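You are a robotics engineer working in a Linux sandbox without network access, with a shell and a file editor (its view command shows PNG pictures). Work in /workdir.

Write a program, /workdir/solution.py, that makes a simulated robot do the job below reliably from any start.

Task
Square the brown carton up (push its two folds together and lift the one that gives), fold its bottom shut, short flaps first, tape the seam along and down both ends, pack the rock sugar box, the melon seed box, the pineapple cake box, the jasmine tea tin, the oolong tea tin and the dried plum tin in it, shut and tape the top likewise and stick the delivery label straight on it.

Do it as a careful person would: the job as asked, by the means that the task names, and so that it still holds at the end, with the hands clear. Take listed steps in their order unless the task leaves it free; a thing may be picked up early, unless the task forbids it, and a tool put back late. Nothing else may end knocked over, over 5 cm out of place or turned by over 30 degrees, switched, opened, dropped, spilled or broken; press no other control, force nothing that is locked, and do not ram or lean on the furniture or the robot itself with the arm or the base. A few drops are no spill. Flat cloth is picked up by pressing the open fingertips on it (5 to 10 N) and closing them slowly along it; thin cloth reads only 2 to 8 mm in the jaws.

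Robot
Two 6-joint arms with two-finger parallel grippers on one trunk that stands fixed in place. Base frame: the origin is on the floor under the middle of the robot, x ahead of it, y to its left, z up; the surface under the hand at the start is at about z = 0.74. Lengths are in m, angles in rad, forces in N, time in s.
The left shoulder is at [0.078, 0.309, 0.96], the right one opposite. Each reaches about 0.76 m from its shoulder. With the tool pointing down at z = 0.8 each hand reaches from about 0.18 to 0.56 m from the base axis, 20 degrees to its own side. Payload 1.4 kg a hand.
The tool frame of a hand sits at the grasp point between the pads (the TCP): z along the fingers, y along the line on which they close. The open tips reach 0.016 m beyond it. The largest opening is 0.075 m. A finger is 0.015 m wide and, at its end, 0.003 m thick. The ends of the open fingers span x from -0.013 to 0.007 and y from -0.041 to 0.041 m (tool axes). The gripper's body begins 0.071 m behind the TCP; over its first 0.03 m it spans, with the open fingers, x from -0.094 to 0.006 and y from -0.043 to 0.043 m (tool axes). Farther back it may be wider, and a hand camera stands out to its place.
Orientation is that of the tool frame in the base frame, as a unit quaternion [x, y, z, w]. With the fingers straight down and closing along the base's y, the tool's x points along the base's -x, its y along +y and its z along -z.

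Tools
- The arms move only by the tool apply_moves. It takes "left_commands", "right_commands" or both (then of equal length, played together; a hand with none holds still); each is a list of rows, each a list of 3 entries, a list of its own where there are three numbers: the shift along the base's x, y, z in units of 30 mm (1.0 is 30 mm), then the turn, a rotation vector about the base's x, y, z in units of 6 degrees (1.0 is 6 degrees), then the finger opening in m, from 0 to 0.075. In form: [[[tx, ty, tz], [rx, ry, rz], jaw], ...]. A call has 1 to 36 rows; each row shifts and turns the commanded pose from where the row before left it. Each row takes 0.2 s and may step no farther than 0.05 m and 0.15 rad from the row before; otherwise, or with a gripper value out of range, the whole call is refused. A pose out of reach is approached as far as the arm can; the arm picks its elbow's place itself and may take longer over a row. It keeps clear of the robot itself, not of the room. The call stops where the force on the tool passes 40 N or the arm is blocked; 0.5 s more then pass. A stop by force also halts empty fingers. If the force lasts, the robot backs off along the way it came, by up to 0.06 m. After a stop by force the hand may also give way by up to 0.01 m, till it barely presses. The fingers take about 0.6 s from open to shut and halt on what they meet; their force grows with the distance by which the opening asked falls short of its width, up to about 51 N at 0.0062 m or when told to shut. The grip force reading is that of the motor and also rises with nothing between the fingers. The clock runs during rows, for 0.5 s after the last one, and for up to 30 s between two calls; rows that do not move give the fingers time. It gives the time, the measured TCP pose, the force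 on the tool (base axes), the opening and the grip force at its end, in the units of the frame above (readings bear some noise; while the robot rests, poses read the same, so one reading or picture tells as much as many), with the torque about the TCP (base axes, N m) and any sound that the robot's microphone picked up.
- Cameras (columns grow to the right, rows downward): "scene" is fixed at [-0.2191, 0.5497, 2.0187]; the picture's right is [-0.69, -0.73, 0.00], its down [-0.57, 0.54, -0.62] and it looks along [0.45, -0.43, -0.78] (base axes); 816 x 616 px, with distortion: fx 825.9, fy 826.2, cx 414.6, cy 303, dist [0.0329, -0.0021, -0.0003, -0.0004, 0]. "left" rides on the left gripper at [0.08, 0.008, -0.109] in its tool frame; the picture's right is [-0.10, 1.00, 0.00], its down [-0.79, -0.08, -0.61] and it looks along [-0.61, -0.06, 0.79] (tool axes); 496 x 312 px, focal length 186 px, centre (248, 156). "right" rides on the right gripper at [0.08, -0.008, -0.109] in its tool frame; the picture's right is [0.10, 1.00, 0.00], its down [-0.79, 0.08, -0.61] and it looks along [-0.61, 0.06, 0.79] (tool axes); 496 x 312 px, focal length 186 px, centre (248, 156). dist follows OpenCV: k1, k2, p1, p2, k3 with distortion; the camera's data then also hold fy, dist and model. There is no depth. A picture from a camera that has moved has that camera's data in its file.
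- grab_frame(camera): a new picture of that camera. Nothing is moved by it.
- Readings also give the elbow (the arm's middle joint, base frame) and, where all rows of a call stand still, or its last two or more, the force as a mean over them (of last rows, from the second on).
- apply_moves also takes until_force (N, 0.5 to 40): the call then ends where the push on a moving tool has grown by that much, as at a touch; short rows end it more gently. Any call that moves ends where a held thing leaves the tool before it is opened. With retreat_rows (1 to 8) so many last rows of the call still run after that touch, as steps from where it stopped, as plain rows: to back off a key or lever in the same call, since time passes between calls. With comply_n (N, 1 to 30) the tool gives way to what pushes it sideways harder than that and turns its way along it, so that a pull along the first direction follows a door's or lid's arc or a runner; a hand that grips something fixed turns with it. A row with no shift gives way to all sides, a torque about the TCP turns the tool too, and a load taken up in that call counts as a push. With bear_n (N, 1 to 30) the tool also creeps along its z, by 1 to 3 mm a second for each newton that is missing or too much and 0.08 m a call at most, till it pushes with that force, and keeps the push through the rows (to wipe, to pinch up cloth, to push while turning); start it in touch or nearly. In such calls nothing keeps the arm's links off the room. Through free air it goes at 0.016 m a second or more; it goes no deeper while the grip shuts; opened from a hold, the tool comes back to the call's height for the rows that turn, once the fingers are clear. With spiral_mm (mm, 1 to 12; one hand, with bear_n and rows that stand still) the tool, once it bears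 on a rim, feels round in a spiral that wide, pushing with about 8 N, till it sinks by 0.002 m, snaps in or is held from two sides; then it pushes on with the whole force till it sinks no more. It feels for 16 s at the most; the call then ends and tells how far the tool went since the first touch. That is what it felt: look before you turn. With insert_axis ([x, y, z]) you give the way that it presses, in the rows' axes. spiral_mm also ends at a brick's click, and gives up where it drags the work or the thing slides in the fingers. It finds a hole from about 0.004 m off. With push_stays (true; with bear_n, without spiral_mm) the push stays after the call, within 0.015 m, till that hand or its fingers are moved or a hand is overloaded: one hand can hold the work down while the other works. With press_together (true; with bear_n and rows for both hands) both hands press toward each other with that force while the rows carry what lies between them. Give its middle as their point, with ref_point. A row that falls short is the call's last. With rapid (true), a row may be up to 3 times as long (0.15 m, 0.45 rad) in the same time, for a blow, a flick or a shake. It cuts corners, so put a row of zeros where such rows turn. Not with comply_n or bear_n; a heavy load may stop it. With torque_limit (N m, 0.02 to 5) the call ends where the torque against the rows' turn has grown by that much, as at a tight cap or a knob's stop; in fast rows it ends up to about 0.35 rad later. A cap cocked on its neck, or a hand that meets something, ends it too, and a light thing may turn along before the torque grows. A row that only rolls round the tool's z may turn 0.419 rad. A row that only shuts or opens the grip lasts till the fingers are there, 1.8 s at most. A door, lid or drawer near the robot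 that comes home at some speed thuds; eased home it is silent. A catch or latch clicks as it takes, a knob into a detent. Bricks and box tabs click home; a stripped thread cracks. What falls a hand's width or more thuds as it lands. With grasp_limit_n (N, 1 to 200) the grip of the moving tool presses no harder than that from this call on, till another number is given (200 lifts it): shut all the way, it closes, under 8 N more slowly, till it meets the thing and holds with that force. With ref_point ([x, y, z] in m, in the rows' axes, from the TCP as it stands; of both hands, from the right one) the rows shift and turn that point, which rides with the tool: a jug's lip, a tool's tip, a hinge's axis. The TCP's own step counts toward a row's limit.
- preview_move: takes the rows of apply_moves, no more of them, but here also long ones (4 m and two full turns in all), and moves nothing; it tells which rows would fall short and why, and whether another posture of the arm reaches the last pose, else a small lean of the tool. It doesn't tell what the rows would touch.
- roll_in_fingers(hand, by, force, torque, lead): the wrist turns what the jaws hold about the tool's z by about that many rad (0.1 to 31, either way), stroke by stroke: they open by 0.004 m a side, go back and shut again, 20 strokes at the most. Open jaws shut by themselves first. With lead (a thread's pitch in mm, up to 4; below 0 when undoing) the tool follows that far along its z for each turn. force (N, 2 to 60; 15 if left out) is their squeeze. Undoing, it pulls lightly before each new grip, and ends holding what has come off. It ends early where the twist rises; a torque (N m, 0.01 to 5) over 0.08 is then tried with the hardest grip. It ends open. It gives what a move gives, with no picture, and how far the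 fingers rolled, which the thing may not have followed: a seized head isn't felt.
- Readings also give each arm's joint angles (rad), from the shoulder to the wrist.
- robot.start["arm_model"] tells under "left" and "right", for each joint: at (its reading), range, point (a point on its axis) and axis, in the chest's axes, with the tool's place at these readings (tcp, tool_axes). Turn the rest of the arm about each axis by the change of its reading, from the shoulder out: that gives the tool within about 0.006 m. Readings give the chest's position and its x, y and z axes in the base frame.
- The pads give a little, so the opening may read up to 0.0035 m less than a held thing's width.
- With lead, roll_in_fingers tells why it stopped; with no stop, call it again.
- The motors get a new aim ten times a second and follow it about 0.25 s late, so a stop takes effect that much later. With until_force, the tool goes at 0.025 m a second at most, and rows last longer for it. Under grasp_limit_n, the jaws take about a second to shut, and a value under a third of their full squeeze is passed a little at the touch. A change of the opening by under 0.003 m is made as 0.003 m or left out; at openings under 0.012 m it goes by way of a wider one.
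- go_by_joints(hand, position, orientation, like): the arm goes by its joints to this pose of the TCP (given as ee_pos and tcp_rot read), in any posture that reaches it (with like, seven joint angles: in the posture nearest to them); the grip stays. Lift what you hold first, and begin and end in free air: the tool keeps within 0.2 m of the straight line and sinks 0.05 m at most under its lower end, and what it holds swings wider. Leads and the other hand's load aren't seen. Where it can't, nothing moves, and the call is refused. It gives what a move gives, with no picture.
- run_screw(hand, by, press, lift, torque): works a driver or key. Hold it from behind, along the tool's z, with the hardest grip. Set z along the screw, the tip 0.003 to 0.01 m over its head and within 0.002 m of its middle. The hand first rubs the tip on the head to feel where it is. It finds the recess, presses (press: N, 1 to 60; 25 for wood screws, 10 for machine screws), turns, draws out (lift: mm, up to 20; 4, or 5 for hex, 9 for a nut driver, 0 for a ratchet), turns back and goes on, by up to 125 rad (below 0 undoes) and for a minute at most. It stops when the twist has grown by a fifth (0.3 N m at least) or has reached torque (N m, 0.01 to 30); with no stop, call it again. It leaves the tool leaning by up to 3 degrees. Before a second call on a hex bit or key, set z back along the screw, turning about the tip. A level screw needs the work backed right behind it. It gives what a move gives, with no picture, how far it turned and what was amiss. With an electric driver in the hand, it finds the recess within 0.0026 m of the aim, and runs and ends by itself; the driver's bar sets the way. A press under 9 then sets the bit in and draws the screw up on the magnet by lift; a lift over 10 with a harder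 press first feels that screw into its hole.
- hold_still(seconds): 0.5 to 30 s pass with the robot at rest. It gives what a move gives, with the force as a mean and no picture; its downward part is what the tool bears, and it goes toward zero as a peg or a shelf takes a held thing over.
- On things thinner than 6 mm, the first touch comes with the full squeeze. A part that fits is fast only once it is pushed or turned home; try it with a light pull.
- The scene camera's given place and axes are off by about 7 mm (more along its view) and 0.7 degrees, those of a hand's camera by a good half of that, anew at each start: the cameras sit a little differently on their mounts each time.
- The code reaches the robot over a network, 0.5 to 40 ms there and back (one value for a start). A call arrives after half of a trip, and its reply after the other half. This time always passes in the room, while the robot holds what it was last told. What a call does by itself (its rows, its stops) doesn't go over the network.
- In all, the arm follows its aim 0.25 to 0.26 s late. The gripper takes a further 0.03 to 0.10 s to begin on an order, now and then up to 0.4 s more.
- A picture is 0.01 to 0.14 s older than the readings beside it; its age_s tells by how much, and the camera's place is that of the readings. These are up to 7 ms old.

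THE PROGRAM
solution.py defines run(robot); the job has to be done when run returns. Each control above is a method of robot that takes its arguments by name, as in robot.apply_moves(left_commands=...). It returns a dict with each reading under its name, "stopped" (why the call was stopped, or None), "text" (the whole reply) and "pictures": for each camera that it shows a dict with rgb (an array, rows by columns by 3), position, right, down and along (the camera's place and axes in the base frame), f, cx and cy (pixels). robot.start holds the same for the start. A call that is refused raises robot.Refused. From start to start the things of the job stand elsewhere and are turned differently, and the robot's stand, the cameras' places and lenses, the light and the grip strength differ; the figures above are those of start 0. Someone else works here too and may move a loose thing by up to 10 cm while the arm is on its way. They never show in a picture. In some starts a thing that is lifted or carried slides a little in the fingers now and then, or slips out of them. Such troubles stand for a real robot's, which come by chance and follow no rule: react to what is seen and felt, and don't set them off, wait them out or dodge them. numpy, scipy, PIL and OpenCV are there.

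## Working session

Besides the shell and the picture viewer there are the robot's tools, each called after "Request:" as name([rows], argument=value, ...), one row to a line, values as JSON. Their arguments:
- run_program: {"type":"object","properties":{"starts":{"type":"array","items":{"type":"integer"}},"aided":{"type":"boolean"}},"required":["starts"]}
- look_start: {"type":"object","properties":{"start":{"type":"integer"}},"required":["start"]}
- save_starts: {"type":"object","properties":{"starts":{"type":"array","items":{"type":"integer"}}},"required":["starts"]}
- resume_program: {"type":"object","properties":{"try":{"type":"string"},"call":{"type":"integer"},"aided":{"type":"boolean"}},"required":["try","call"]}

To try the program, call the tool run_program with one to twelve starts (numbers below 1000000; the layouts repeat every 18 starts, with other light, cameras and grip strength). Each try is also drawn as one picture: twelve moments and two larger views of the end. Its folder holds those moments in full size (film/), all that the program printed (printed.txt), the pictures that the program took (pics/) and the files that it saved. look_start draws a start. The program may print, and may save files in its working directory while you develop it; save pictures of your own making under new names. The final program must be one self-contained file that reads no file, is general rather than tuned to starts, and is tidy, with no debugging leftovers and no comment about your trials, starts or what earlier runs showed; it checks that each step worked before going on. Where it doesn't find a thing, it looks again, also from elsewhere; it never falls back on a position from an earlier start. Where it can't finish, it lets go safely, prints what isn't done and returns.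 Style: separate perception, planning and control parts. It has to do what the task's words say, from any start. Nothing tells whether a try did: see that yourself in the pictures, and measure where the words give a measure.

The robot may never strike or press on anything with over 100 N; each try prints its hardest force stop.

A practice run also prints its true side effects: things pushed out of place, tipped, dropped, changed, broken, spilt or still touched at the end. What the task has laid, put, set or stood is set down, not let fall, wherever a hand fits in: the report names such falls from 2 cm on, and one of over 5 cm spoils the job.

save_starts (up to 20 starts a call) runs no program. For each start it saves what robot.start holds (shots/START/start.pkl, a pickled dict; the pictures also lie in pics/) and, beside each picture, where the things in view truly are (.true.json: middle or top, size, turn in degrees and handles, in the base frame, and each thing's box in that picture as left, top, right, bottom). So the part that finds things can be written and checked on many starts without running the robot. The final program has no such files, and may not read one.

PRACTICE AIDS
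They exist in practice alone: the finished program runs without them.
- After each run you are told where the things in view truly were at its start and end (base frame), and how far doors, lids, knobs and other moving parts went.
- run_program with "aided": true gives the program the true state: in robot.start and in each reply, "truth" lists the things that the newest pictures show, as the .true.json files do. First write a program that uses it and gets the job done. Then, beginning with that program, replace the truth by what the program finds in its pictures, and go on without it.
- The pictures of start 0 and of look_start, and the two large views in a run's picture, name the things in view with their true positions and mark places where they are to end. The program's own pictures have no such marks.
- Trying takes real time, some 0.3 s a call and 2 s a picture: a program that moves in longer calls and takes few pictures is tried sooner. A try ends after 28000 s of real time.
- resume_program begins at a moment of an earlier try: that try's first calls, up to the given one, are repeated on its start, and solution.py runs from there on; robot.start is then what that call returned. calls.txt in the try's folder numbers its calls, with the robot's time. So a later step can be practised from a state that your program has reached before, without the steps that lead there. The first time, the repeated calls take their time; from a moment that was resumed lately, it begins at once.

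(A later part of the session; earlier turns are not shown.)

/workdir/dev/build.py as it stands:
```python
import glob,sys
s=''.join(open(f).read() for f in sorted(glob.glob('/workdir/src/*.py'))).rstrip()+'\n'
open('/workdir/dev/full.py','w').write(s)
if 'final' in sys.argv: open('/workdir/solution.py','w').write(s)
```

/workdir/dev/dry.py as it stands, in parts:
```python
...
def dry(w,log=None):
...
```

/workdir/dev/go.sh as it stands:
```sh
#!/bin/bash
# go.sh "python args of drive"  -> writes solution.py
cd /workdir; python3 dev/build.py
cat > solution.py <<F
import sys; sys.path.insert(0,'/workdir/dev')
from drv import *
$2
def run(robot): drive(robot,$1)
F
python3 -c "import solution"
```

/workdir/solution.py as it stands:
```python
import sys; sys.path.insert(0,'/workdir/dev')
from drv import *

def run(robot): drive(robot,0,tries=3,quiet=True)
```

Request:
run_program(starts=[19,20,21,22,23,24,25,26,27], aided=true)

```text
start 19: the program ran to its end; ended at 185 s after 81 calls; force stops 0; side effects: none; picture: runs/080_start19/film.png
truly, at the start (base frame, m): brown carton middle [0.411, -0.16, 0.742], turned -114.0 degrees; rock sugar box middle [0.599, 0.136, 0.758], turned -101.0 degrees; brown carton inside top [0.371, -0.141, 0.818], turned -114.0 degrees; melon seed box middle [0.479, 0.181, 0.759], turned 26.0 degrees; pineapple cake box middle [0.694, 0.06, 0.755], turned 163.0 degrees; jasmine tea tin middle [0.327, 0.125, 0.76], turned 53.0 degrees; oolong tea tin middle [0.43, 0.081, 0.76], turned -174.0 degrees; dried plum tin middle [0.57, 0.036, 0.757], turned 80.0 degrees; delivery label middle [0.633, -0.088, 0.815], turned -98.0 degrees; brown carton front bottom flap middle [0.33, -0.124, 0.742], turned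 to 0.0 degrees (shut 90.0, open 0.0); brown carton left bottom flap middle [0.348, -0.093, 0.748], turned to 0.0 degrees (shut 90.0, open 0.0); brown carton back bottom flap middle [0.269, -0.261, 0.751], turned to 0.0 degrees (shut 90.0, open 0.0); brown carton left wall middle [0.426, -0.127, 0.748], turned to 2.0 degrees (shut 90.0, open 0.0); brown carton back wall middle [0.351, -0.297, 0.751], turned to 178.0 degrees (shut 90.0, open 0.0); brown carton left top flap middle [0.503, -0.162, 0.748], turned to 0.0 degrees (shut 90.0, open 0.0); brown carton front top flap middle [0.493, -0.196, 0.742], turned to 0.0 degrees (shut 90.0, open 0.0)
truly, at the end (base frame, m): brown carton middle [0.397, -0.067, 0.742], turned -99.0 degrees; rock sugar box middle [0.599, 0.136, 0.758], turned -101.0 degrees; brown carton inside top [0.353, -0.06, 0.818], turned -99.0 degrees; melon seed box middle [0.479, 0.181, 0.759], turned 26.0 degrees; pineapple cake box middle [0.694, 0.06, 0.755], turned 163.0 degrees; jasmine tea tin middle [0.327, 0.125, 0.76], turned 53.0 degrees; oolong tea tin middle [0.43, 0.081, 0.76], turned -174.0 degrees; dried plum tin middle [0.57, 0.036, 0.757], turned 80.0 degrees; delivery label middle [0.633, -0.088, 0.815], turned -98.0 degrees; brown carton back bottom flap middle [0.292, -0.171, 0.837], turned to 0.0 degrees (shut 90.0, open 0.0); brown carton left bottom flap middle [0.321, -0.003, 0.791], turned to 0.0 degrees (shut 90.0, open 0.0); brown carton back wall middle [0.379, -0.184, 0.837], turned to 142.5 degrees (shut 90.0, open 0.0); brown carton right bottom flap middle [0.288, -0.223, 0.788], turned to -0.0 degrees (shut 90.0, open 0.0); brown carton front bottom flap middle [0.309, -0.054, 0.742], turned to 0.2 degrees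 (shut 90.0, open 0.0); brown carton left wall middle [0.405, -0.016, 0.791], turned to 37.5 degrees (shut 90.0, open 0.0); brown carton right wall middle [0.372, -0.236, 0.788], turned to 37.5 degrees (shut 90.0, open 0.0)
truly, parts that move: brown carton front bottom flap turns from 90 (shut) to 0 (open) degrees: 0 at the start, 0 to 0.2 on the way, 0.2 at the end; brown carton left bottom flap turns from 90 (shut) to 0 (open) degrees: 0 at the start, 0 to 0 on the way, 0 at the end; brown carton back bottom flap turns from 90 (shut) to 0 (open) degrees: 0 at the start, 0 to 0 on the way, 0 at the end; brown carton left wall turns from 90 (shut) to 0 (open) degrees: 2 at the start, 2 to 87.4 on the way, 37.5 at the end; brown carton back wall turns from 90 (shut) to 0 (open) degrees: 178 at the start, 92.6 to 178 on the way, 142.5 at the end; brown carton left top flap turns from 90 (shut) to 0 (open) degrees: 0 at the start, 0 to 0 on the way, 0 at the end; brown carton front top flap turns from 90 (shut) to 0 (open) degrees: 0 at the start, 0 to 0 on the way, 0 at the end; brown carton back top flap turns from 90 (shut) to 0 (open) degrees: 0 at the start, 0 to 0 on the way, 0 at the end
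TROUBLE in 1 the carton is not to be seen as it should be | inspect:2368 < recover:2456 call 81 recovered at [53, 68]

start 20: the program ran to its end; ended at 210 s after 86 calls; force stops 0; side effects: none; picture: runs/080_start20/film.png
truly, at the start (base frame, m): brown carton middle [0.414, -0.255, 0.742], turned -70.0 degrees; rock sugar box middle [0.398, 0.015, 0.758], turned 84.0 degrees; brown carton inside top [0.372, -0.271, 0.818], turned -70.0 degrees; melon seed box middle [0.569, -0.056, 0.759], turned -124.0 degrees; pineapple cake box middle [0.7, -0.083, 0.755], turned -158.0 degrees; jasmine tea tin middle [0.486, 0.099, 0.76], turned -179.0 degrees; oolong tea tin middle [0.661, 0.047, 0.76], turned 134.0 degrees; dried plum tin middle [0.457, -0.059, 0.757], turned 82.0 degrees; delivery label middle [0.649, -0.212, 0.815], turned -95.0 degrees; brown carton left bottom flap middle [0.322, -0.252, 0.748], turned to 0.0 degrees (shut 90.0, open 0.0); brown carton front bottom flap middle [0.331, -0.286, 0.742], turned to 0.0 degrees (shut 90.0, open 0.0); brown carton left wall middle [0.402, -0.223, 0.748], turned to 2.0 degrees (shut 90.0, open 0.0); brown carton left top flap middle [0.482, -0.193, 0.748], turned to 0.0 degrees (shut 90.0, open 0.0); brown carton back bottom flap middle [0.383, -0.427, 0.751], turned to 0.0 degrees (shut 90.0, open 0.0); brown carton front top flap middle [0.497, -0.225, 0.742], turned to 0.0 degrees (shut 90.0, open 0.0); brown carton back wall middle [0.466, -0.396, 0.751], turned to 178.0 degrees (shut 90.0, open 0.0)
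truly, at the end (base frame, m): brown carton middle [0.381, -0.098, 0.742], turned -94.0 degrees; rock sugar box middle [0.4, 0.036, 0.758], turned 86.0 degrees; brown carton inside top [0.336, -0.095, 0.818], turned -94.0 degrees; melon seed box middle [0.569, -0.056, 0.759], turned -124.0 degrees; pineapple cake box middle [0.7, -0.083, 0.755], turned -158.0 degrees; jasmine tea tin middle [0.486, 0.099, 0.76], turned -179.0 degrees; oolong tea tin middle [0.661, 0.047, 0.76], turned 134.0 degrees; dried plum tin middle [0.46, 0.029, 0.757], turned 115.0 degrees; delivery label middle [0.649, -0.212, 0.815], turned -95.0 degrees; brown carton left wall middle [0.384, -0.053, 0.782], turned to 29.4 degrees (shut 90.0, open 0.0); brown carton left top flap middle [0.469, -0.06, 0.782], turned to 0.6 degrees (shut 90.0, open 0.0); brown carton back wall middle [0.371, -0.228, 0.819], turned to 150.6 degrees (shut 90.0, open 0.0); brown carton back top flap middle [0.459, -0.235, 0.819], turned to 0.0 degrees (shut 90.0, open 0.0); brown carton left bottom flap middle [0.3, -0.046, 0.782], turned to 0.0 degrees (shut 90.0, open 0.0); brown carton front top flap middle [0.469, -0.105, 0.742], turned to 0.3 degrees (shut 90.0, open 0.0); brown carton back bottom flap middle [0.282, -0.221, 0.819], turned to 0.0 degrees (shut 90.0, open 0.0)
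truly, parts that move: brown carton left bottom flap turns from 90 (shut) to 0 (open) degrees: 0 at the start, 0 to 0 on the way, 0 at the end; brown carton front bottom flap turns from 90 (shut) to 0 (open) degrees: 0 at the start, 0 to 0.4 on the way, 0.3 at the end; brown carton left wall turns from 90 (shut) to 0 (open) degrees: 2 at the start, 2 to 99.2 on the way, 29.4 at the end; brown carton left top flap turns from 90 (shut) to 0 (open) degrees: 0 at the start, 0 to 0.6 on the way, 0.6 at the end; brown carton back bottom flap turns from 90 (shut) to 0 (open) degrees: 0 at the start, 0 to 0 on the way, 0 at the end; brown carton front top flap turns from 90 (shut) to 0 (open) degrees: 0 at the start, 0 to 0.3 on the way, 0.3 at the end; brown carton back wall turns from 90 (shut) to 0 (open) degrees: 178 at the start, 80.8 to 178 on the way, 150.6 at the end; brown carton back top flap turns from 90 (shut) to 0 (open) degrees: 0 at the start, 0 to 0 on the way, 0 at the end
TROUBLE in 1 the carton is not to be seen as it should be | inspect:2368 < recover:2456 call 86 recovered at [55, 71]

start 21: the program ran to its end; ended at 173 s after 70 calls; force stops 0; side effects: none; picture: runs/080_start21/film.png
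truly, at the start (base frame, m): brown carton middle [0.397, -0.244, 0.742], turned -83.0 degrees; rock sugar box middle [0.328, 0.072, 0.758], turned -166.0 degrees; brown carton inside top [0.352, -0.249, 0.818], turned -83.0 degrees; melon seed box middle [0.606, 0.113, 0.759], turned 10.0 degrees; pineapple cake box middle [0.278, 0.156, 0.755], turned 96.0 degrees; jasmine tea tin middle [0.472, 0.11, 0.76], turned -86.0 degrees; oolong tea tin middle [0.4, -0.057, 0.76], turned 161.0 degrees; dried plum tin middle [0.507, 0.02, 0.757], turned -114.0 degrees; delivery label middle [0.669, -0.085, 0.815], turned -70.0 degrees; brown carton left bottom flap middle [0.308, -0.219, 0.748], turned to 0.0 degrees (shut 90.0, open 0.0); brown carton front bottom flap middle [0.309, -0.255, 0.742], turned to 0.0 degrees (shut 90.0, open 0.0); brown carton left wall middle [0.392, -0.209, 0.748], turned to 2.0 degrees (shut 90.0, open 0.0); brown carton left top flap middle [0.477, -0.198, 0.748], turned to 0.0 degrees (shut 90.0, open 0.0); brown carton front top flap middle [0.485, -0.233, 0.742], turned to 0.0 degrees (shut 90.0, open 0.0); brown carton back bottom flap middle [0.327, -0.403, 0.751], turned to 0.0 degrees (shut 90.0, open 0.0); brown carton back wall middle [0.415, -0.392, 0.751], turned to 178.0 degrees (shut 90.0, open 0.0)
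truly, at the end (base frame, m): brown carton middle [0.399, -0.172, 0.742], turned -95.0 degrees; rock sugar box middle [0.328, 0.072, 0.758], turned -166.0 degrees; brown carton inside top [0.355, -0.168, 0.818], turned -95.0 degrees; melon seed box middle [0.606, 0.113, 0.759], turned 10.0 degrees; pineapple cake box middle [0.278, 0.156, 0.755], turned 96.0 degrees; jasmine tea tin middle [0.472, 0.11, 0.76], turned -86.0 degrees; oolong tea tin middle [0.404, -0.022, 0.76], turned 166.0 degrees; dried plum tin middle [0.507, 0.02, 0.757], turned -114.0 degrees; delivery label middle [0.669, -0.085, 0.815], turned -70.0 degrees; brown carton back bottom flap middle [0.303, -0.25, 0.868], turned to 0.3 degrees (shut 90.0, open 0.0); brown carton right bottom flap middle [0.3, -0.317, 0.804], turned to 1.4 degrees (shut 90.0, open 0.0)
truly, parts that move: brown carton left bottom flap turns from 90 (shut) to 0 (open) degrees: 0 at the start, 0 to 1.5 on the way, 1.3 at the end; brown carton front bottom flap turns from 90 (shut) to 0 (open) degrees: 0 at the start, 0 to 2.2 on the way, 1.1 at the end; brown carton left wall turns from 90 (shut) to 0 (open) degrees: 2 at the start, 2 to 112.2 on the way, 54.8 at the end; brown carton left top flap turns from 90 (shut) to 0 (open) degrees: 0 at the start, 0 to 0 on the way, 0 at the end; brown carton front top flap turns from 90 (shut) to 0 (open) degrees: 0 at the start, 0 to 0.1 on the way, 0.1 at the end; brown carton back bottom flap turns from 90 (shut) to 0 (open) degrees: 0 at the start, 0 to 0.3 on the way, 0.3 at the end; brown carton back wall turns from 90 (shut) to 0 (open) degrees: 178 at the start, 67.8 to 178 on the way, 125.2 at the end; brown carton back top flap turns from 90 (shut) to 0 (open) degrees: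 0 at the start, 0 to 0 on the way, 0 at the end
TROUBLE in 1 no way to square the carton up | manoeuvre:2349 < square_up:2512 call 70 recovered at [45, 61]

start 22: the program ran to its end; ended at 112 s after 51 calls; force stops 0; side effects: none; picture: runs/080_start22/film.png
truly, at the start (base frame, m): brown carton middle [0.473, -0.29, 0.742], turned -68.0 degrees; rock sugar box middle [0.53, -0.104, 0.758], turned 82.0 degrees; brown carton inside top [0.432, -0.307, 0.818], turned -68.0 degrees; melon seed box middle [0.686, -0.004, 0.759], turned -68.0 degrees; pineapple cake box middle [0.425, 0.086, 0.755], turned -134.0 degrees; jasmine tea tin middle [0.319, 0.011, 0.76], turned -159.0 degrees; oolong tea tin middle [0.546, -0.012, 0.76], turned 4.0 degrees; dried plum tin middle [0.396, -0.085, 0.757], turned -101.0 degrees; delivery label middle [0.657, -0.183, 0.815], turned -69.0 degrees; brown carton left bottom flap middle [0.381, -0.289, 0.748], turned to 0.0 degrees (shut 90.0, open 0.0); brown carton front bottom flap middle [0.391, -0.323, 0.742], turned to 0.0 degrees (shut 90.0, open 0.0); brown carton left wall middle [0.46, -0.258, 0.748], turned to 2.0 degrees (shut 90.0, open 0.0); brown carton back bottom flap middle [0.447, -0.463, 0.751], turned to 0.0 degrees (shut 90.0, open 0.0); brown carton back wall middle [0.529, -0.43, 0.751], turned to 178.0 degrees (shut 90.0, open 0.0); brown carton left top flap middle [0.539, -0.226, 0.748], turned to 0.0 degrees (shut 90.0, open 0.0); brown carton front top flap middle [0.556, -0.257, 0.742], turned to 0.0 degrees (shut 90.0, open 0.0)
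truly, at the end (base frame, m): brown carton middle [0.473, -0.29, 0.742], turned -68.0 degrees; rock sugar box middle [0.53, -0.104, 0.758], turned 82.0 degrees; brown carton inside top [0.432, -0.307, 0.818], turned -68.0 degrees; melon seed box middle [0.686, -0.004, 0.759], turned -68.0 degrees; pineapple cake box middle [0.425, 0.086, 0.755], turned -134.0 degrees; jasmine tea tin middle [0.319, 0.011, 0.76], turned -159.0 degrees; oolong tea tin middle [0.546, -0.012, 0.76], turned 4.0 degrees; dried plum tin middle [0.396, -0.085, 0.757], turned -101.0 degrees; delivery label middle [0.657, -0.183, 0.815], turned -69.0 degrees
truly, parts that move: brown carton left bottom flap turns from 90 (shut) to 0 (open) degrees: 0 at the start, 0 to 0 on the way, 0 at the end; brown carton front bottom flap turns from 90 (shut) to 0 (open) degrees: 0 at the start, 0 to 0 on the way, 0 at the end; brown carton left wall turns from 90 (shut) to 0 (open) degrees: 2 at the start, 2 to 2 on the way, 2 at the end; brown carton back bottom flap turns from 90 (shut) to 0 (open) degrees: 0 at the start, 0 to 0 on the way, 0 at the end; brown carton back wall turns from 90 (shut) to 0 (open) degrees: 178 at the start, 178 to 178 on the way, 178 at the end; brown carton left top flap turns from 90 (shut) to 0 (open) degrees: 0 at the start, 0 to 0 on the way, 0 at the end; brown carton front top flap turns from 90 (shut) to 0 (open) degrees: 0 at the start, 0 to 0 on the way, 0 at the end; brown carton back top flap turns from 90 (shut) to 0 (open) degrees: 0 at the start, 0 to 0 on the way, 0 at the end
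TROUBLE in 1 no way to move the carton | manoeuvre:2349 < move_to:2504 < square_up:2509 call 51 recovered at [33, 42]

start 23: the program ran to its end; ended at 401 s after 166 calls; force stops 0; side effects: none; picture: runs/080_start23/film.png
truly, at the start (base frame, m): brown carton middle [0.442, -0.226, 0.742], turned -98.0 degrees; rock sugar box middle [0.34, 0.131, 0.758], turned 131.0 degrees; brown carton inside top [0.398, -0.22, 0.818], turned -98.0 degrees; melon seed box middle [0.671, 0.105, 0.759], turned 12.0 degrees; pineapple cake box middle [0.577, -0.005, 0.755], turned -168.0 degrees; jasmine tea tin middle [0.458, 0.103, 0.76], turned -96.0 degrees; oolong tea tin middle [0.459, -0.027, 0.76], turned 47.0 degrees; dried plum tin middle [0.367, 0.01, 0.757], turned -178.0 degrees; delivery label middle [0.679, -0.152, 0.815], turned -82.0 degrees; brown carton left bottom flap middle [0.363, -0.18, 0.748], turned to 0.0 degrees (shut 90.0, open 0.0); brown carton front bottom flap middle [0.354, -0.214, 0.742], turned to 0.0 degrees (shut 90.0, open 0.0); brown carton back bottom flap middle [0.333, -0.362, 0.751], turned to 0.0 degrees (shut 90.0, open 0.0); brown carton left wall middle [0.447, -0.191, 0.748], turned to 2.0 degrees (shut 90.0, open 0.0); brown carton back wall middle [0.421, -0.375, 0.751], turned to 178.0 degrees (shut 90.0, open 0.0); brown carton left top flap middle [0.531, -0.203, 0.748], turned to 0.0 degrees (shut 90.0, open 0.0); brown carton front top flap middle [0.53, -0.239, 0.742], turned to 0.0 degrees (shut 90.0, open 0.0)
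truly, at the end (base frame, m): brown carton middle [0.411, -0.225, 0.862], turned -20.0 degrees; rock sugar box middle [0.34, 0.131, 0.758], turned 131.0 degrees; brown carton inside top [0.432, -0.166, 0.925], turned -20.0 degrees; melon seed box middle [0.671, 0.105, 0.759], turned 12.0 degrees; oolong tea tin middle [0.459, -0.027, 0.76], turned 47.0 degrees; dried plum tin middle [0.367, 0.01, 0.757], turned -178.0 degrees; delivery label middle [0.679, -0.152, 0.815], turned -82.0 degrees; brown carton back bottom flap middle [0.455, -0.109, 0.988], turned to 1.3 degrees (shut 90.0, open 0.0); brown carton back wall middle [0.463, -0.086, 0.903], turned to 91.0 degrees (shut 90.0, open 0.0); brown carton left bottom flap middle [0.35, -0.146, 0.953], turned to 45.0 degrees (shut 90.0, open 0.0); brown carton left wall middle [0.332, -0.118, 0.882], turned to 89.0 degrees (shut 90.0, open 0.0); brown carton back top flap middle [0.471, -0.064, 0.817], turned to 0.8 degrees (shut 90.0, open 0.0); brown carton right bottom flap middle [0.502, -0.193, 0.933], turned to 81.4 degrees (shut 90.0, open 0.0); brown carton left top flap middle [0.338, -0.096, 0.8], turned to -1.1 degrees (shut 90.0, open 0.0); brown carton front bottom flap middle [0.403, -0.248, 0.947], turned to -1.3 degrees (shut 90.0, open 0.0); brown carton front top flap middle [0.419, -0.202, 0.777], turned to 1.4 degrees (shut 90.0, open 0.0)
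truly, parts that move: brown carton left bottom flap turns from 90 (shut) to 0 (open) degrees: 0 at the start, 0 to 84.5 on the way, 45 at the end; brown carton front bottom flap turns from 90 (shut) to 0 (open) degrees: 0 at the start, -1.9 to 0.5 on the way, -1.3 at the end; brown carton back bottom flap turns from 90 (shut) to 0 (open) degrees: 0 at the start, -1.1 to 6.6 on the way, 1.3 at the end; brown carton left wall turns from 90 (shut) to 0 (open) degrees: 2 at the start, 2 to 135 on the way, 89 at the end; brown carton back wall turns from 90 (shut) to 0 (open) degrees: 178 at the start, 45 to 178 on the way, 91 at the end; brown carton left top flap turns from 90 (shut) to 0 (open) degrees: 0 at the start, -1.1 to 0 on the way, -1.1 at the end; brown carton front top flap turns from 90 (shut) to 0 (open) degrees: 0 at the start, -1.2 to 1.4 on the way, 1.4 at the end; brown carton back top flap turns from 90 (shut) to 0 (open) degrees: 0 at the start, 0 to 0.8 on the way, 0.8 at the end
TROUBLE in 4 the carton is not to be seen as it should be | inspect:2368 < recover:2456 call 166 recovered at [105, 136, 153]

start 24: the program ran to its end; ended at 193 s after 83 calls; force stops 0; side effects: none; picture: runs/080_start24/film.png
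truly, at the start (base frame, m): brown carton middle [0.45, -0.204, 0.742], turned -71.0 degrees; rock sugar box middle [0.365, 0.137, 0.758], turned -10.0 degrees; brown carton inside top [0.408, -0.219, 0.818], turned -71.0 degrees; melon seed box middle [0.485, 0.147, 0.759], turned 136.0 degrees; pineapple cake box middle [0.649, 0.107, 0.755], turned -103.0 degrees; jasmine tea tin middle [0.415, 0.01, 0.76], turned 158.0 degrees; oolong tea tin middle [0.76, 0.069, 0.76], turned -36.0 degrees; dried plum tin middle [0.538, -0.003, 0.757], turned 33.0 degrees; delivery label middle [0.656, -0.058, 0.815], turned -97.0 degrees; brown carton left bottom flap middle [0.358, -0.198, 0.748], turned to 0.0 degrees (shut 90.0, open 0.0); brown carton front bottom flap middle [0.366, -0.233, 0.742], turned to 0.0 degrees (shut 90.0, open 0.0); brown carton left wall middle [0.439, -0.171, 0.748], turned to 2.0 degrees (shut 90.0, open 0.0); brown carton back bottom flap middle [0.414, -0.375, 0.751], turned to 0.0 degrees (shut 90.0, open 0.0); brown carton left top flap middle [0.519, -0.144, 0.748], turned to 0.0 degrees (shut 90.0, open 0.0); brown carton front top flap middle [0.534, -0.176, 0.742], turned to 0.0 degrees (shut 90.0, open 0.0); brown carton back wall middle [0.498, -0.346, 0.751], turned to 178.0 degrees (shut 90.0, open 0.0)
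truly, at the end (base frame, m): rock sugar box middle [0.365, 0.137, 0.758], turned -10.0 degrees; brown carton inside top [0.35, -0.046, 0.818], turned -94.0 degrees; melon seed box middle [0.485, 0.147, 0.759], turned 136.0 degrees; pineapple cake box middle [0.649, 0.107, 0.755], turned -103.0 degrees; oolong tea tin middle [0.76, 0.069, 0.76], turned -36.0 degrees; dried plum tin middle [0.55, 0.01, 0.757], turned 17.0 degrees; delivery label middle [0.656, -0.058, 0.815], turned -97.0 degrees; brown carton left wall middle [0.398, -0.001, 0.786], turned to 32.5 degrees (shut 90.0, open 0.0); brown carton left bottom flap middle [0.313, 0.005, 0.786], turned to 0.0 degrees (shut 90.0, open 0.0); brown carton left top flap middle [0.483, -0.008, 0.786], turned to 0.0 degrees (shut 90.0, open 0.0); brown carton back wall middle [0.385, -0.175, 0.826], turned to 147.5 degrees (shut 90.0, open 0.0); brown carton back bottom flap middle [0.296, -0.168, 0.826], turned to 0.0 degrees (shut 90.0, open 0.0); brown carton front bottom flap middle [0.306, -0.042, 0.742], turned to 0.4 degrees (shut 90.0, open 0.0); brown carton back top flap middle [0.473, -0.182, 0.826], turned to 0.0 degrees (shut 90.0, open 0.0); brown carton front top flap middle [0.483, -0.056, 0.742], turned to 0.3 degrees (shut 90.0, open 0.0); brown carton right wall middle [0.381, -0.223, 0.782], turned to 32.5 degrees (shut 90.0, open 0.0)
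truly, parts that move: brown carton left bottom flap turns from 90 (shut) to 0 (open) degrees: 0 at the start, 0 to 0 on the way, 0 at the end; brown carton front bottom flap turns from 90 (shut) to 0 (open) degrees: 0 at the start, 0 to 0.4 on the way, 0.4 at the end; brown carton left wall turns from 90 (shut) to 0 (open) degrees: 2 at the start, 2 to 95.5 on the way, 32.5 at the end; brown carton back bottom flap turns from 90 (shut) to 0 (open) degrees: 0 at the start, 0 to 0 on the way, 0 at the end; brown carton left top flap turns from 90 (shut) to 0 (open) degrees: 0 at the start, 0 to 0 on the way, 0 at the end; brown carton front top flap turns from 90 (shut) to 0 (open) degrees: 0 at the start, 0 to 0.3 on the way, 0.3 at the end; brown carton back wall turns from 90 (shut) to 0 (open) degrees: 178 at the start, 84.5 to 178 on the way, 147.5 at the end; brown carton back top flap turns from 90 (shut) to 0 (open) degrees: 0 at the start, 0 to 0 on the way, 0 at the end
TROUBLE in 1 the carton is not to be seen as it should be | inspect:2368 < recover:2456 call 83 recovered at [54, 70]

start 25: the program ran to its end; ended at 208 s after 92 calls; force stops 0; side effects: none; picture: runs/080_start25/film.png
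truly, at the start (base frame, m): brown carton middle [0.395, -0.25, 0.742], turned -53.0 degrees; rock sugar box middle [0.37, -0.022, 0.758], turned -61.0 degrees; brown carton inside top [0.359, -0.277, 0.818], turned -53.0 degrees; melon seed box middle [0.412, 0.076, 0.759], turned 80.0 degrees; pineapple cake box middle [0.662, 0.066, 0.755], turned -30.0 degrees; jasmine tea tin middle [0.476, -0.026, 0.76], turned -159.0 degrees; oolong tea tin middle [0.632, -0.03, 0.76], turned 165.0 degrees; dried plum tin middle [0.524, 0.093, 0.757], turned -80.0 degrees; delivery label middle [0.644, -0.188, 0.815], turned -77.0 degrees; brown carton left bottom flap middle [0.306, -0.273, 0.748], turned to 0.0 degrees (shut 90.0, open 0.0); brown carton left wall middle [0.374, -0.222, 0.748], turned to 2.0 degrees (shut 90.0, open 0.0); brown carton front bottom flap middle [0.324, -0.304, 0.742], turned to 0.0 degrees (shut 90.0, open 0.0); brown carton left top flap middle [0.441, -0.171, 0.748], turned to 0.0 degrees (shut 90.0, open 0.0); brown carton front top flap middle [0.466, -0.197, 0.742], turned to 0.0 degrees (shut 90.0, open 0.0); brown carton back bottom flap middle [0.414, -0.423, 0.751], turned to 0.0 degrees (shut 90.0, open 0.0); brown carton back wall middle [0.485, -0.37, 0.751], turned to 178.0 degrees (shut 90.0, open 0.0)
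truly, at the end (base frame, m): brown carton middle [0.387, -0.189, 0.742], turned -109.0 degrees; rock sugar box middle [0.37, -0.021, 0.758], turned -61.0 degrees; melon seed box middle [0.412, 0.076, 0.759], turned 80.0 degrees; pineapple cake box middle [0.662, 0.066, 0.755], turned -30.0 degrees; jasmine tea tin middle [0.476, -0.026, 0.76], turned -159.0 degrees; oolong tea tin middle [0.632, -0.03, 0.76], turned 165.0 degrees; dried plum tin middle [0.524, 0.093, 0.757], turned -80.0 degrees; delivery label middle [0.644, -0.188, 0.815], turned -77.0 degrees; brown carton back bottom flap middle [0.278, -0.236, 0.873], turned to 0.0 degrees (shut 90.0, open 0.0); brown carton right bottom flap middle [0.259, -0.305, 0.806], turned to 0.0 degrees (shut 90.0, open 0.0); brown carton back wall middle [0.362, -0.264, 0.873], turned to 121.8 degrees (shut 90.0, open 0.0); brown carton right wall middle [0.339, -0.333, 0.807], turned to 58.2 degrees (shut 90.0, open 0.0); brown carton back top flap middle [0.446, -0.292, 0.873], turned to 0.0 degrees (shut 90.0, open 0.0); brown carton right top flap middle [0.42, -0.359, 0.806], turned to -0.0 degrees (shut 90.0, open 0.0)
truly, parts that move: brown carton left bottom flap turns from 90 (shut) to 0 (open) degrees: 0 at the start, 0 to 0 on the way, 0 at the end; brown carton left wall turns from 90 (shut) to 0 (open) degrees: 2 at the start, 2 to 116.8 on the way, 58.2 at the end; brown carton front bottom flap turns from 90 (shut) to 0 (open) degrees: 0 at the start, 0 to 0.6 on the way, 0.6 at the end; brown carton left top flap turns from 90 (shut) to 0 (open) degrees: 0 at the start, 0 to 0 on the way, 0 at the end; brown carton front top flap turns from 90 (shut) to 0 (open) degrees: 0 at the start, 0 to 0.2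 on the way, 0.2 at the end; brown carton back bottom flap turns from 90 (shut) to 0 (open) degrees: 0 at the start, 0 to 0 on the way, 0 at the end; brown carton back wall turns from 90 (shut) to 0 (open) degrees: 178 at the start, 63.2 to 178 on the way, 121.8 at the end; brown carton back top flap turns from 90 (shut) to 0 (open) degrees: -0 at the start, -0 to -0 on the way, 0 at the end
TROUBLE in 1 no way to square the carton up | manoeuvre:2349 < square_up:2512 call 92 recovered at [41, 76]

start 26: the program ran to its end; ended at 517 s after 194 calls; force stops 0; side effects: none; picture: runs/080_start26/film.png
truly, at the start (base frame, m): brown carton middle [0.462, -0.264, 0.742], turned -76.0 degrees; rock sugar box middle [0.32, 0.11, 0.758], turned 168.0 degrees; brown carton inside top [0.419, -0.275, 0.818], turned -76.0 degrees; melon seed box middle [0.404, 0.1, 0.759], turned 29.0 degrees; pineapple cake box middle [0.562, -0.067, 0.755], turned -32.0 degrees; jasmine tea tin middle [0.327, -0.097, 0.76], turned -25.0 degrees; oolong tea tin middle [0.43, -0.012, 0.76], turned 105.0 degrees; dried plum tin middle [0.616, 0.062, 0.757], turned 104.0 degrees; delivery label middle [0.667, -0.195, 0.815], turned -121.0 degrees; brown carton front bottom flap middle [0.376, -0.286, 0.742], turned to 0.0 degrees (shut 90.0, open 0.0); brown carton left bottom flap middle [0.371, -0.251, 0.748], turned to 0.0 degrees (shut 90.0, open 0.0); brown carton back bottom flap middle [0.413, -0.431, 0.751], turned to 0.0 degrees (shut 90.0, open 0.0); brown carton left wall middle [0.453, -0.23, 0.748], turned to 2.0 degrees (shut 90.0, open 0.0); brown carton back wall middle [0.499, -0.409, 0.751], turned to 178.0 degrees (shut 90.0, open 0.0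); brown carton left top flap middle [0.536, -0.209, 0.748], turned to 0.0 degrees (shut 90.0, open 0.0); brown carton front top flap middle [0.548, -0.242, 0.742], turned to 0.0 degrees (shut 90.0, open 0.0)
truly, at the end (base frame, m): brown carton middle [0.483, -0.068, 0.866], turned -30.0 degrees; rock sugar box middle [0.32, 0.11, 0.758], turned 168.0 degrees; melon seed box middle [0.404, 0.1, 0.759], turned 29.0 degrees; pineapple cake box middle [0.563, -0.059, 0.755], turned -29.0 degrees; jasmine tea tin middle [0.327, -0.094, 0.76], turned -26.0 degrees; delivery label middle [0.667, -0.195, 0.815], turned -121.0 degrees; brown carton front bottom flap middle [0.483, -0.067, 0.955], turned to 0.9 degrees (shut 90.0, open 0.0); brown carton left bottom flap middle [0.45, 0.039, 0.94], turned to 44.7 degrees (shut 90.0, open 0.0); brown carton back bottom flap middle [0.566, 0.062, 0.955], turned to -0.8 degrees (shut 90.0, open 0.0); brown carton right bottom flap middle [0.589, -0.038, 0.918], turned to 83.3 degrees (shut 90.0, open 0.0); brown carton left wall middle [0.427, 0.053, 0.866], turned to 87.4 degrees (shut 90.0, open 0.0); brown carton front top flap middle [0.483, -0.067, 0.778], turned to 1.2 degrees (shut 90.0, open 0.0); brown carton left top flap middle [0.427, 0.054, 0.782], turned to -1.1 degrees (shut 90.0, open 0.0); label feeder middle [0.69, -0.208, 0.777], turned -121.0 degrees
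truly, parts that move: brown carton front bottom flap turns from 90 (shut) to 0 (open) degrees: 0 at the start, 0 to 3.2 on the way, 0.9 at the end; brown carton left bottom flap turns from 90 (shut) to 0 (open) degrees: 0 at the start, 0 to 84.2 on the way, 44.7 at the end; brown carton back bottom flap turns from 90 (shut) to 0 (open) degrees: 0 at the start, -1.3 to 0.9 on the way, -0.8 at the end; brown carton left wall turns from 90 (shut) to 0 (open) degrees: 2 at the start, 2 to 135 on the way, 87.4 at the end; brown carton back wall turns from 90 (shut) to 0 (open) degrees: 178 at the start, 45 to 178 on the way, 92.6 at the end; brown carton left top flap turns from 90 (shut) to 0 (open) degrees: 0 at the start, -1.1 to 0 on the way, -1.1 at the end; brown carton front top flap turns from 90 (shut) to 0 (open) degrees: 0 at the start, -0.9 to 1.2 on the way, 1.2 at the end; brown carton back top flap turns from 90 (shut) to 0 (open) degrees: 0 at the start, 0 to 1.5 on the way, 1.5 at the end
TROUBLE in 4 the carton is not to be seen as it should be | inspect:2368 < recover:2456 call 194 recovered at [123, 163, 180]

start 27: the program ran to its end; ended at 367 s after 155 calls; force stops 0; side effects: none; picture: runs/080_start27/film.png
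truly, at the start (base frame, m): brown carton middle [0.438, -0.205, 0.742], turned -92.0 degrees; rock sugar box middle [0.369, 0.158, 0.758], turned 89.0 degrees; brown carton inside top [0.394, -0.203, 0.818], turned -92.0 degrees; melon seed box middle [0.369, -0.014, 0.759], turned 85.0 degrees; pineapple cake box middle [0.613, 0.055, 0.755], turned 53.0 degrees; jasmine tea tin middle [0.488, 0.055, 0.76], turned -156.0 degrees; oolong tea tin middle [0.712, -0.004, 0.76], turned -34.0 degrees; dried plum tin middle [0.511, -0.03, 0.757], turned -9.0 degrees; delivery label middle [0.653, -0.222, 0.815], turned -92.0 degrees; brown carton front bottom flap middle [0.349, -0.201, 0.742], turned to 0.0 degrees (shut 90.0, open 0.0); brown carton left bottom flap middle [0.355, -0.166, 0.748], turned to 0.0 degrees (shut 90.0, open 0.0); brown carton back bottom flap middle [0.343, -0.351, 0.751], turned to 0.0 degrees (shut 90.0, open 0.0); brown carton left wall middle [0.44, -0.169, 0.748], turned to 2.0 degrees (shut 90.0, open 0.0); brown carton right bottom flap middle [0.346, -0.386, 0.744], turned to -0.0 degrees (shut 90.0, open 0.0); brown carton back wall middle [0.432, -0.354, 0.751], turned to 178.0 degrees (shut 90.0, open 0.0); brown carton right wall middle [0.431, -0.39, 0.744], turned to 2.0 degrees (shut 90.0, open 0.0)
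truly, at the end (base frame, m): brown carton middle [0.395, -0.166, 0.863], turned -24.0 degrees; pineapple cake box middle [0.613, 0.055, 0.755], turned 53.0 degrees; jasmine tea tin middle [0.488, 0.055, 0.76], turned -156.0 degrees; oolong tea tin middle [0.712, -0.004, 0.76], turned -34.0 degrees; dried plum tin middle [0.511, -0.03, 0.757], turned -9.0 degrees; delivery label middle [0.653, -0.222, 0.815], turned -92.0 degrees; brown carton back bottom flap middle [0.449, -0.048, 0.984], turned to -0.3 degrees (shut 90.0, open 0.0); brown carton left bottom flap middle [0.342, -0.079, 0.952], turned to 45.3 degrees (shut 90.0, open 0.0); brown carton back wall middle [0.457, -0.029, 0.898], turned to 90.5 degrees (shut 90.0, open 0.0); brown carton left wall middle [0.324, -0.052, 0.88], turned to 89.5 degrees (shut 90.0, open 0.0); brown carton front bottom flap middle [0.387, -0.185, 0.949], turned to -1.4 degrees (shut 90.0, open 0.0); brown carton right bottom flap middle [0.489, -0.138, 0.931], turned to 81.8 degrees (shut 90.0, open 0.0); brown carton back top flap middle [0.465, -0.011, 0.811], turned to 0.6 degrees (shut 90.0, open 0.0); brown carton left top flap middle [0.33, -0.034, 0.798], turned to -2.6 degrees (shut 90.0, open 0.0); brown carton right wall middle [0.528, -0.143, 0.88], turned to 89.5 degrees (shut 90.0, open 0.0); brown carton front top flap middle [0.404, -0.146, 0.777], turned to 2.2 degrees (shut 90.0, open 0.0)
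truly, parts that move: brown carton front bottom flap turns from 90 (shut) to 0 (open) degrees: 0 at the start, -2.8 to 0.3 on the way, -1.4 at the end; brown carton left bottom flap turns from 90 (shut) to 0 (open) degrees: 0 at the start, 0 to 85 on the way, 45.3 at the end; brown carton back bottom flap turns from 90 (shut) to 0 (open) degrees: 0 at the start, -2.9 to 6.7 on the way, -0.3 at the end; brown carton left wall turns from 90 (shut) to 0 (open) degrees: 2 at the start, 2 to 135 on the way, 89.5 at the end; brown carton right bottom flap turns from 90 (shut) to 0 (open) degrees: -0 at the start, -0 to 137.5 on the way, 81.8 at the end; brown carton back wall turns from 90 (shut) to 0 (open) degrees: 178 at the start, 45 to 178 on the way, 90.5 at the end; brown carton right wall turns from 90 (shut) to 0 (open) degrees: 2 at the start, 2 to 135 on the way, 89.5 at the end; brown carton right top flap turns from 90 (shut) to 0 (open) degrees: -0 at the start, -0 to -0 on the way, -0 at the end
TROUBLE in 4 the carton is not to be seen as it should be | inspect:2368 < recover:2456 call 155 recovered at [103, 133, 141]
```

```bash
cd /workdir
for s in 19 20 21 24 25; do echo "== $s"; cut -c1-165 runs/080_start$s/log.txt | sed 's/ B 0 0 0 0 T 0 0 0 0//; s/ B [-0-9 ]*T[-0-9 ]*/ /' | head -12; done
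```

```text
== 19
0 survey call 33 cpu 17 cart(-3,-1,1) gun(-3,2,1) feed(-2,1,1) rock(-3,-0,-1) melo(-3,1,-0) pine(-3,-0,-1) jasm(-3,1,0) oolo(-2,1,0) drie(-2,-0,0)
   4 [ 391 -116  742] y-95 t0 sh2 l e[-2 -2  0] F[-3  2 -4] r e[ 3 -4 -4] F[ 1  2 -2]
   saw [ 386 -117  740] y-95 sh0  | true [ 391 -116  742] y-95 t0 sh2 
   4 [ 391 -111  743] y-97 t1 sh87 l e[-1  0  2] F[ 1 -2 -4] r e[-10 -18   7] F[  2   3 -14]
   at leg 5 of 10 [ 391 -111  742] y-97 t0 sh86 [ 2.  7. 34.] 0.0
Trying again: left hand out of reach, approached as far as the arm can: row 21 (row 21: the arm would meet the other arm.
   recover at call 53 [ 391 -111  742] y-97 t0 sh86 
Trying again: the carton is not to be seen as it should be.
   recover at call 68 [397 -67 742] y-99 t0 sh38 
TROUBLE in 1 the carton is not to be seen as it should be | inspect:2368 < recover:2456 call 81
== 20
0 survey call 33 cpu 17 cart(-5,1,-0) gun(-8,3,-1) feed(-6,2,-1) rock(-2,5,-1) melo(-4,2,-0) pine(-6,1,-1) jasm(-1,3,0) oolo(-4,1,0) drie(-3,2,0)
   4 [ 398 -262  742] y-79 t0 sh2 l e[0 1 1] F[-1  0 -6] r e[13 -9  2] F[-4  1 -5]
   saw [ 394 -258  740] y-79 sh0  | true [ 397 -262  742] y-79 t0 sh2 
   4 [ 389 -257  743] y-83 t1 sh99 l e[-1  1  3] F[ 0 -2 -3] r e[-14  -6 -11] F[ 0  3 -6]
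   at leg 7 of 10 [381 -98 742] y-94 t0 sh30 [-18.  27. -60.] [-10.   8. -10.] 0.0 0.0
Trying again: the left hand is not where it should be.
   recover at call 55 [381 -98 742] y-94 t0 sh30 
Trying again: the carton is not to be seen as it should be.
   recover at call 71 [381 -98 742] y-94 t0 sh29 
TROUBLE in 1 the carton is not to be seen as it should be | inspect:2368 < recover:2456 call 86
== 21
0 survey call 33 cpu 17 cart(-1,-5,1) gun(-2,-3,-0) feed(-1,-3,0) rock(-1,-2,-0) melo(-1,-3,0) pine(-1,-3,0) jasm(-0,-3,0) oolo(-0,-4,0) drie(-0,-3,0)
   4 [ 401 -244  744] y-86 t2 sh98 l e[-4  0  3] F[ 2 -4 -5] r e[-14 -10 -10] F[ 0  5 -5]
   7 [ 398 -176  742] y-95 t0 sh92 l e[ 7 -5 10] F[-1  1 -8] r e[-10   2  -8] F[ 0  1 -1]
   at leg 8 of 10 [ 398 -176  742] y-95 t0 sh112 [ 17. -14.  35.] [-6. 12. -9.] 0.0 0.0
Trying again: the left hand is not where it should be.
   recover at call 45 [ 398 -176  742] y-95 t0 sh112 
   saw [ 396 -176  742] y-95 sh55 -1 3 2 -4 | true [ 399 -172  742] y-95 t0 sh55 
Trying again: no way to square the carton up.
   recover at call 61 [ 399 -172  742] y-95 t0 sh55 
   saw [ 397 -176  742] y-95 sh55 -1 2 -0 -3 | true [ 399 -172  742] y-95 t0 sh55 
TROUBLE in 1 no way to square the carton up | manoeuvre:2349 < square_up:2512 call 70
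== 24
0 survey call 33 cpu 17 cart(-3,-3,-0) gun(-6,3,-1) feed(-2,-2,-1) rock(-2,2,-1) melo(-2,0,-0) pine(-1,-1,0) jasm(-3,1,0) oolo(-2,-3,0) drie(-1,-0,0)
   4 [ 402 -185  742] y-81 t0 sh2 l e[ 3  3 -2] F[-2  1 -5] r e[ 4 -3 -3] F[-3  0 -3]
   saw [ 398 -187  740] y-81 sh0  | true [ 402 -185  742] y-81 t0 sh2 
   4 [ 401 -178  744] y-84 t1 sh96 l e[-4  2 -1] F[ 1 -4 -5] r e[-11 -11  -9] F[-1  2 -3]
   at leg 7 of 10 [394 -49 742] y-94 t0 sh33 [-21.  28. -57.] [-11.   5. -13.] 0.0 0.0
Trying again: the left hand is not where it should be.
   recover at call 54 [394 -49 742] y-94 t0 sh33 
Trying again: the carton is not to be seen as it should be.
   recover at call 70 [394 -49 742] y-94 t0 sh32 
TROUBLE in 1 the carton is not to be seen as it should be | inspect:2368 < recover:2456 call 83
== 25
0 survey call 33 cpu 17 cart(2,2,-0) gun(2,4,1) feed(0,4,-0) rock(1,4,0) melo(1,3,0) pine(-1,3,-0) jasm(1,4,0) oolo(1,3,0) drie(0,4,0)
   at leg 4 of 10 [ 390 -240  742] y-55 t0 sh2 [-5.  3.  4.] [ 100. -131. -138.] 0.0 0.0
Trying again: stopped in row 16 (right hand): the arm was blocked.
   recover at call 41 [ 390 -240  742] y-55 t0 sh2 
   saw [ 373 -210  740] y-56 sh0  | true [ 372 -213  742] y-57 t0 sh2 
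   4 [ 399 -226  742] y-90 t0 sh2 l e[18  1  0] F[ 0 -2 -4] r e[-12  10   2] F[-4  0 -4]
   saw [ 400 -224  740] y-88 sh0  | true [ 399 -227  742] y-90 t0 sh2 
   at leg 4 of 10 [ 382 -236  745] y-99 t1 sh108 [-1. -1. -0.] [-40.   5. -21.] 0.0 0.0
Trying again: the right hand is not where it should be.
   recover at call 76 [ 382 -236  745] y-99 t1 sh108 
   saw [ 388 -186  742] y-109 sh60 1 -0 -2 0 | true [ 387 -189  742] y-109 t0 sh58 
TROUBLE in 1 no way to square the carton up | manoeuvre:2349 < square_up:2512 call 92
```

```bash
cd /workdir; for s in 23 26 27; do echo "== $s"; cut -c1-175 runs/080_start$s/log.txt | sed 's/ T[-0-9 ]*/ /' | tail -n +2| grep -v '^   saw' ; done
```

```text
== 23
   4 [ 401 -224  742] y-89 t0 sh2 B 0 -0 0 0 l e[ 5  4 -2] F[-4  1 -6] r e[ 0 -4  1] F[-1  0 -5]
   4 [ 397 -218  743] y-92 t1 sh98 B 0 -0 0 0 l e[-5  2 -2] F[ 1 -2 -3] r e[-15  -5 -11] F[ 0  5 -2]
   7 [ 392 -213  742] y-92 t0 sh134 B 0 -0 0 0 l e[ -7  18 -33] F[-1  0 -1] r e[-10   8  -7] F[ 0 -1  0]
   8 [ 392 -212  742] y-92 t0 sh135 B -0 -0 0 0 l e[-4 -5  2] F[ 0  2 -6] r e[-3 14 -8] F[0 0 0]
   9 [ 392 -215  742] y-92 t0 sh92 B -0 -0 0 0 l e[0 2 1] F[ 2 -2  1]
1 square_up call 63 cpu 4 [ 392 -215  742] y-92 t0 sh92 B -0 -0 0 0 
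   4 [ 311 -210  867] y-86 t90 sh84 B -0 -0 0 0 l e[-5 -6  3] F[ 1 -8  0] r e[2 6 0] F[0 7 0]
2 stand_up call 79 cpu 1 [ 311 -210  866] y-86 t90 sh84 B -0 -0 0 0 
   6 [ 312 -209  866] y-86 t90 sh86 B -0 136 -1 0 r e[-8 -7 -2] F[ 1 -2 -3]
   7 [ 312 -209  866] y-86 t90 sh87 B -0 81 -1 0 r e[-2  2 -1] F[ 1 -1  0]
   at leg 6 of 11 [ 314 -209  866] y-87 t90 sh88 B 81 81 -2 0 [-12.  -1.  43.] 0.0
Trying again: the left hand is not where it should be.
   recover at call 105 [ 314 -209  866] y-87 t90 sh88 B 81 81 -2 0 
3 fold_short_flaps call 119 cpu 2 [ 313 -209  866] y-87 t90 sh88 B 45 81 -1 0 
   3 [ 376 -218  867] y-42 t90 sh87 B 45 81 -2 0 l e[-2  3  0] F[0 2 0]
   4 [ 373 -221  866] y-43 t90 sh88 B 45 95 -1 -1 r e[-4  2 -4] F[ 0 -2 -1]
   at leg 5 of 10 [ 389 -253  855] y-26 t72 sh87 B 46 95 -1 7 [-14. -34.  59.] 0.0209
Trying again: the left hand is not where it should be.
   recover at call 136 [ 389 -253  855] y-26 t72 sh87 B 46 95 -1 7 
Trying again: the carton is not to be seen as it should be.
   recover at call 153 [ 411 -225  862] y-20 t75 sh89 B 45 81 -1 1 
TROUBLE in 4 the carton is not to be seen as it should be | inspect:2368 < recover:2456 call 166
== 26
   4 [ 386 -286  742] y-86 t0 sh2 B 0 -0 0 0 l e[ 6  7 -3] F[-2 -2 -6] r e[ 6 -7  1] F[-4  1 -6]
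   4 [ 380 -285  743] y-89 t1 sh98 B 0 -0 1 0 l e[-2  4 -1] F[ 1 -4 -4] r e[-15  -9 -12] F[ 1  4 -6]
   7 [ 374 -263  742] y-91 t0 sh126 B 0 -0 1 0 l e[  1  15 -20] F[ 0  1 -4] r e[-13   7 -12] F[-1  0 -1]
   8 [ 375 -270  742] y-90 t0 sh135 B 0 -0 1 0 l e[-5 -8  3] F[ 0  2 -6] r e[ -7  14 -10] F[0 0 0]
   9 [ 376 -274  742] y-90 t0 sh92 B 0 -0 1 0 l e[-1  1  3] F[ 2 -3  1]
1 square_up call 63 cpu 6 [ 376 -274  742] y-90 t0 sh92 B 0 -0 1 0 
   4 [ 295 -274  866] y-87 t90 sh88 B 0 -0 1 0 l e[-3 -3  3] F[ 1 -8  1] r e[3 5 3] F[ 0  7 -1]
2 stand_up call 77 cpu 1 [ 295 -274  866] y-87 t90 sh88 B 0 -0 1 0 
   3 [ 369 -318  867] y-85 t90 sh88 B 0 -0 1 0 l e[-3 -6  7] F[ 1 -5  0] r e[-1  0  0] F[0 4 0]
   3 [ 383 -184  867] y-82 t90 sh89 B 0 0 1 0 l e[  4 -10  10] F[ 0 -3 -1] r e[ 2 -5 -1] F[-2  5  0]
   6 [ 375 -179  866] y-82 t90 sh88 B 0 141 1 0 r e[-10 -13  -4] F[ 1 -2 -2]
   7 [ 375 -179  866] y-82 t90 sh88 B 0 84 1 0 r e[-2  1 -1] F[1 0 1]
   at leg 6 of 11 [ 377 -179  866] y-83 t90 sh88 B 81 84 0 0 [-12.  -2.  43.] 0.0
Trying again: the left hand is not where it should be.
   recover at call 123 [ 377 -179  866] y-83 t90 sh88 B 81 84 0 0 
3 fold_short_flaps call 137 cpu 122 [ 376 -179  866] y-83 t90 sh88 B 45 84 0 0 
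   3 [ 418 -276  866] y-63 t90 sh90 B 45 84 0 0 l e[4 0 7] F[ 3 -6  0] r e[-4  2  1] F[-1  3  0]
   3 [ 405 -257  869] y-42 t91 sh88 B 45 84 2 0 r e[ 2 -2  2] F[-2 -1  0]
   4 [ 399 -262  866] y-42 t90 sh87 B 45 96 1 -1 r e[-4 -1 -5] F[-1 -1 -2]
   at leg 5 of 10 [ 467 -203  819] y-21 t37 sh88 B 45 89 1 0 [-20. -37.  70.] 0.0027
Trying again: stopped in row 33 (left hand): the arm was blocked.
   recover at call 163 [ 467 -203  819] y-21 t37 sh88 B 45 89 1 0 
Trying again: the carton is not to be seen as it should be.
   recover at call 180 [483 -68 866] y-30 t90 sh87 B 45 83 1 -1 
TROUBLE in 4 the carton is not to be seen as it should be | inspect:2368 < recover:2456 call 194
== 27
   4 [ 386 -210  742] y-86 t0 sh2 B 0 -0 0 0 l e[ 3  4 -2] F[-4  0 -7] r e[ 3 -6 -3] F[-2  1 -4]
   4 [ 388 -203  743] y-88 t1 sh89 B 0 -0 0 0 l e[-3  2 -2] F[ 0  0 -5] r e[ -6 -15   7] F[  2   2 -14]
   7 [ 388 -203  742] y-88 t0 sh116 B 0 -0 0 0 l e[-2  9 -8] F[ 0 -1 -5] r e[-5 10  7] F[ 3 -3 -8]
   8 [ 388 -205  742] y-88 t0 sh135 B 0 -0 0 0 l e[-6 -6  1] F[ 0  2 -6] r e[-4 10 -7] F[0 0 0]
   9 [ 388 -206  742] y-88 t0 sh92 B 0 -0 0 0 l e[1 1 4] F[ 0 -1  0]
1 square_up call 63 cpu 3 [ 388 -206  742] y-88 t0 sh92 B -0 -0 0 0 
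   4 [ 304 -210  866] y-86 t90 sh90 B -0 -0 0 0 l e[ 1 -3  1] F[ 1 -8  1] r e[1 5 5] F[ 0  7 -1]
2 stand_up call 77 cpu 1 [ 303 -210  866] y-86 t90 sh90 B -0 -0 0 0 
   6 [ 302 -209  866] y-85 t90 sh87 B -0 138 -1 0 r e[-8 -7 -2] F[ 1 -2 -2]
   7 [ 302 -209  866] y-86 t90 sh87 B -0 82 -1 0 r e[0 0 0] F[ 1 -1  0]
   at leg 6 of 11 [ 304 -209  866] y-86 t90 sh88 B 82 82 -2 0 [-14.  -2.  43.] 0.0
Trying again: the left hand is not where it should be.
   recover at call 103 [ 304 -209  866] y-86 t90 sh88 B 82 82 -2 0 
3 fold_short_flaps call 117 cpu 2 [ 303 -209  866] y-86 t90 sh88 B 46 82 -2 0 
   3 [ 384 -233  866] y-46 t90 sh87 B 46 82 -1 0 l e[ 5 -1  7] F[ 3 -4 -1] r e[-3 -2  1] F[-2  3  0]
   4 [ 379 -236  867] y-47 t90 sh88 B 45 92 -1 -3 r e[-3 -1 -1] F[-1  0 -1]
   at leg 5 of 10 [ 393 -272  855] y-31 t73 sh87 B 47 92 -1 7 [-13. -30.  56.] 0.0235
Trying again: the left hand is not where it should be.
   recover at call 133 [ 393 -272  855] y-31 t73 sh87 B 47 92 -1 7 
Trying again: stopped in row 3 (left hand): the held thing left the tool.
   recover at call 141 [ 401 -200  862] y-12 t75 sh91 B 45 82 -1 1 
TROUBLE in 4 the carton is not to be seen as it should be | inspect:2368 < recover:2456 call 155
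```

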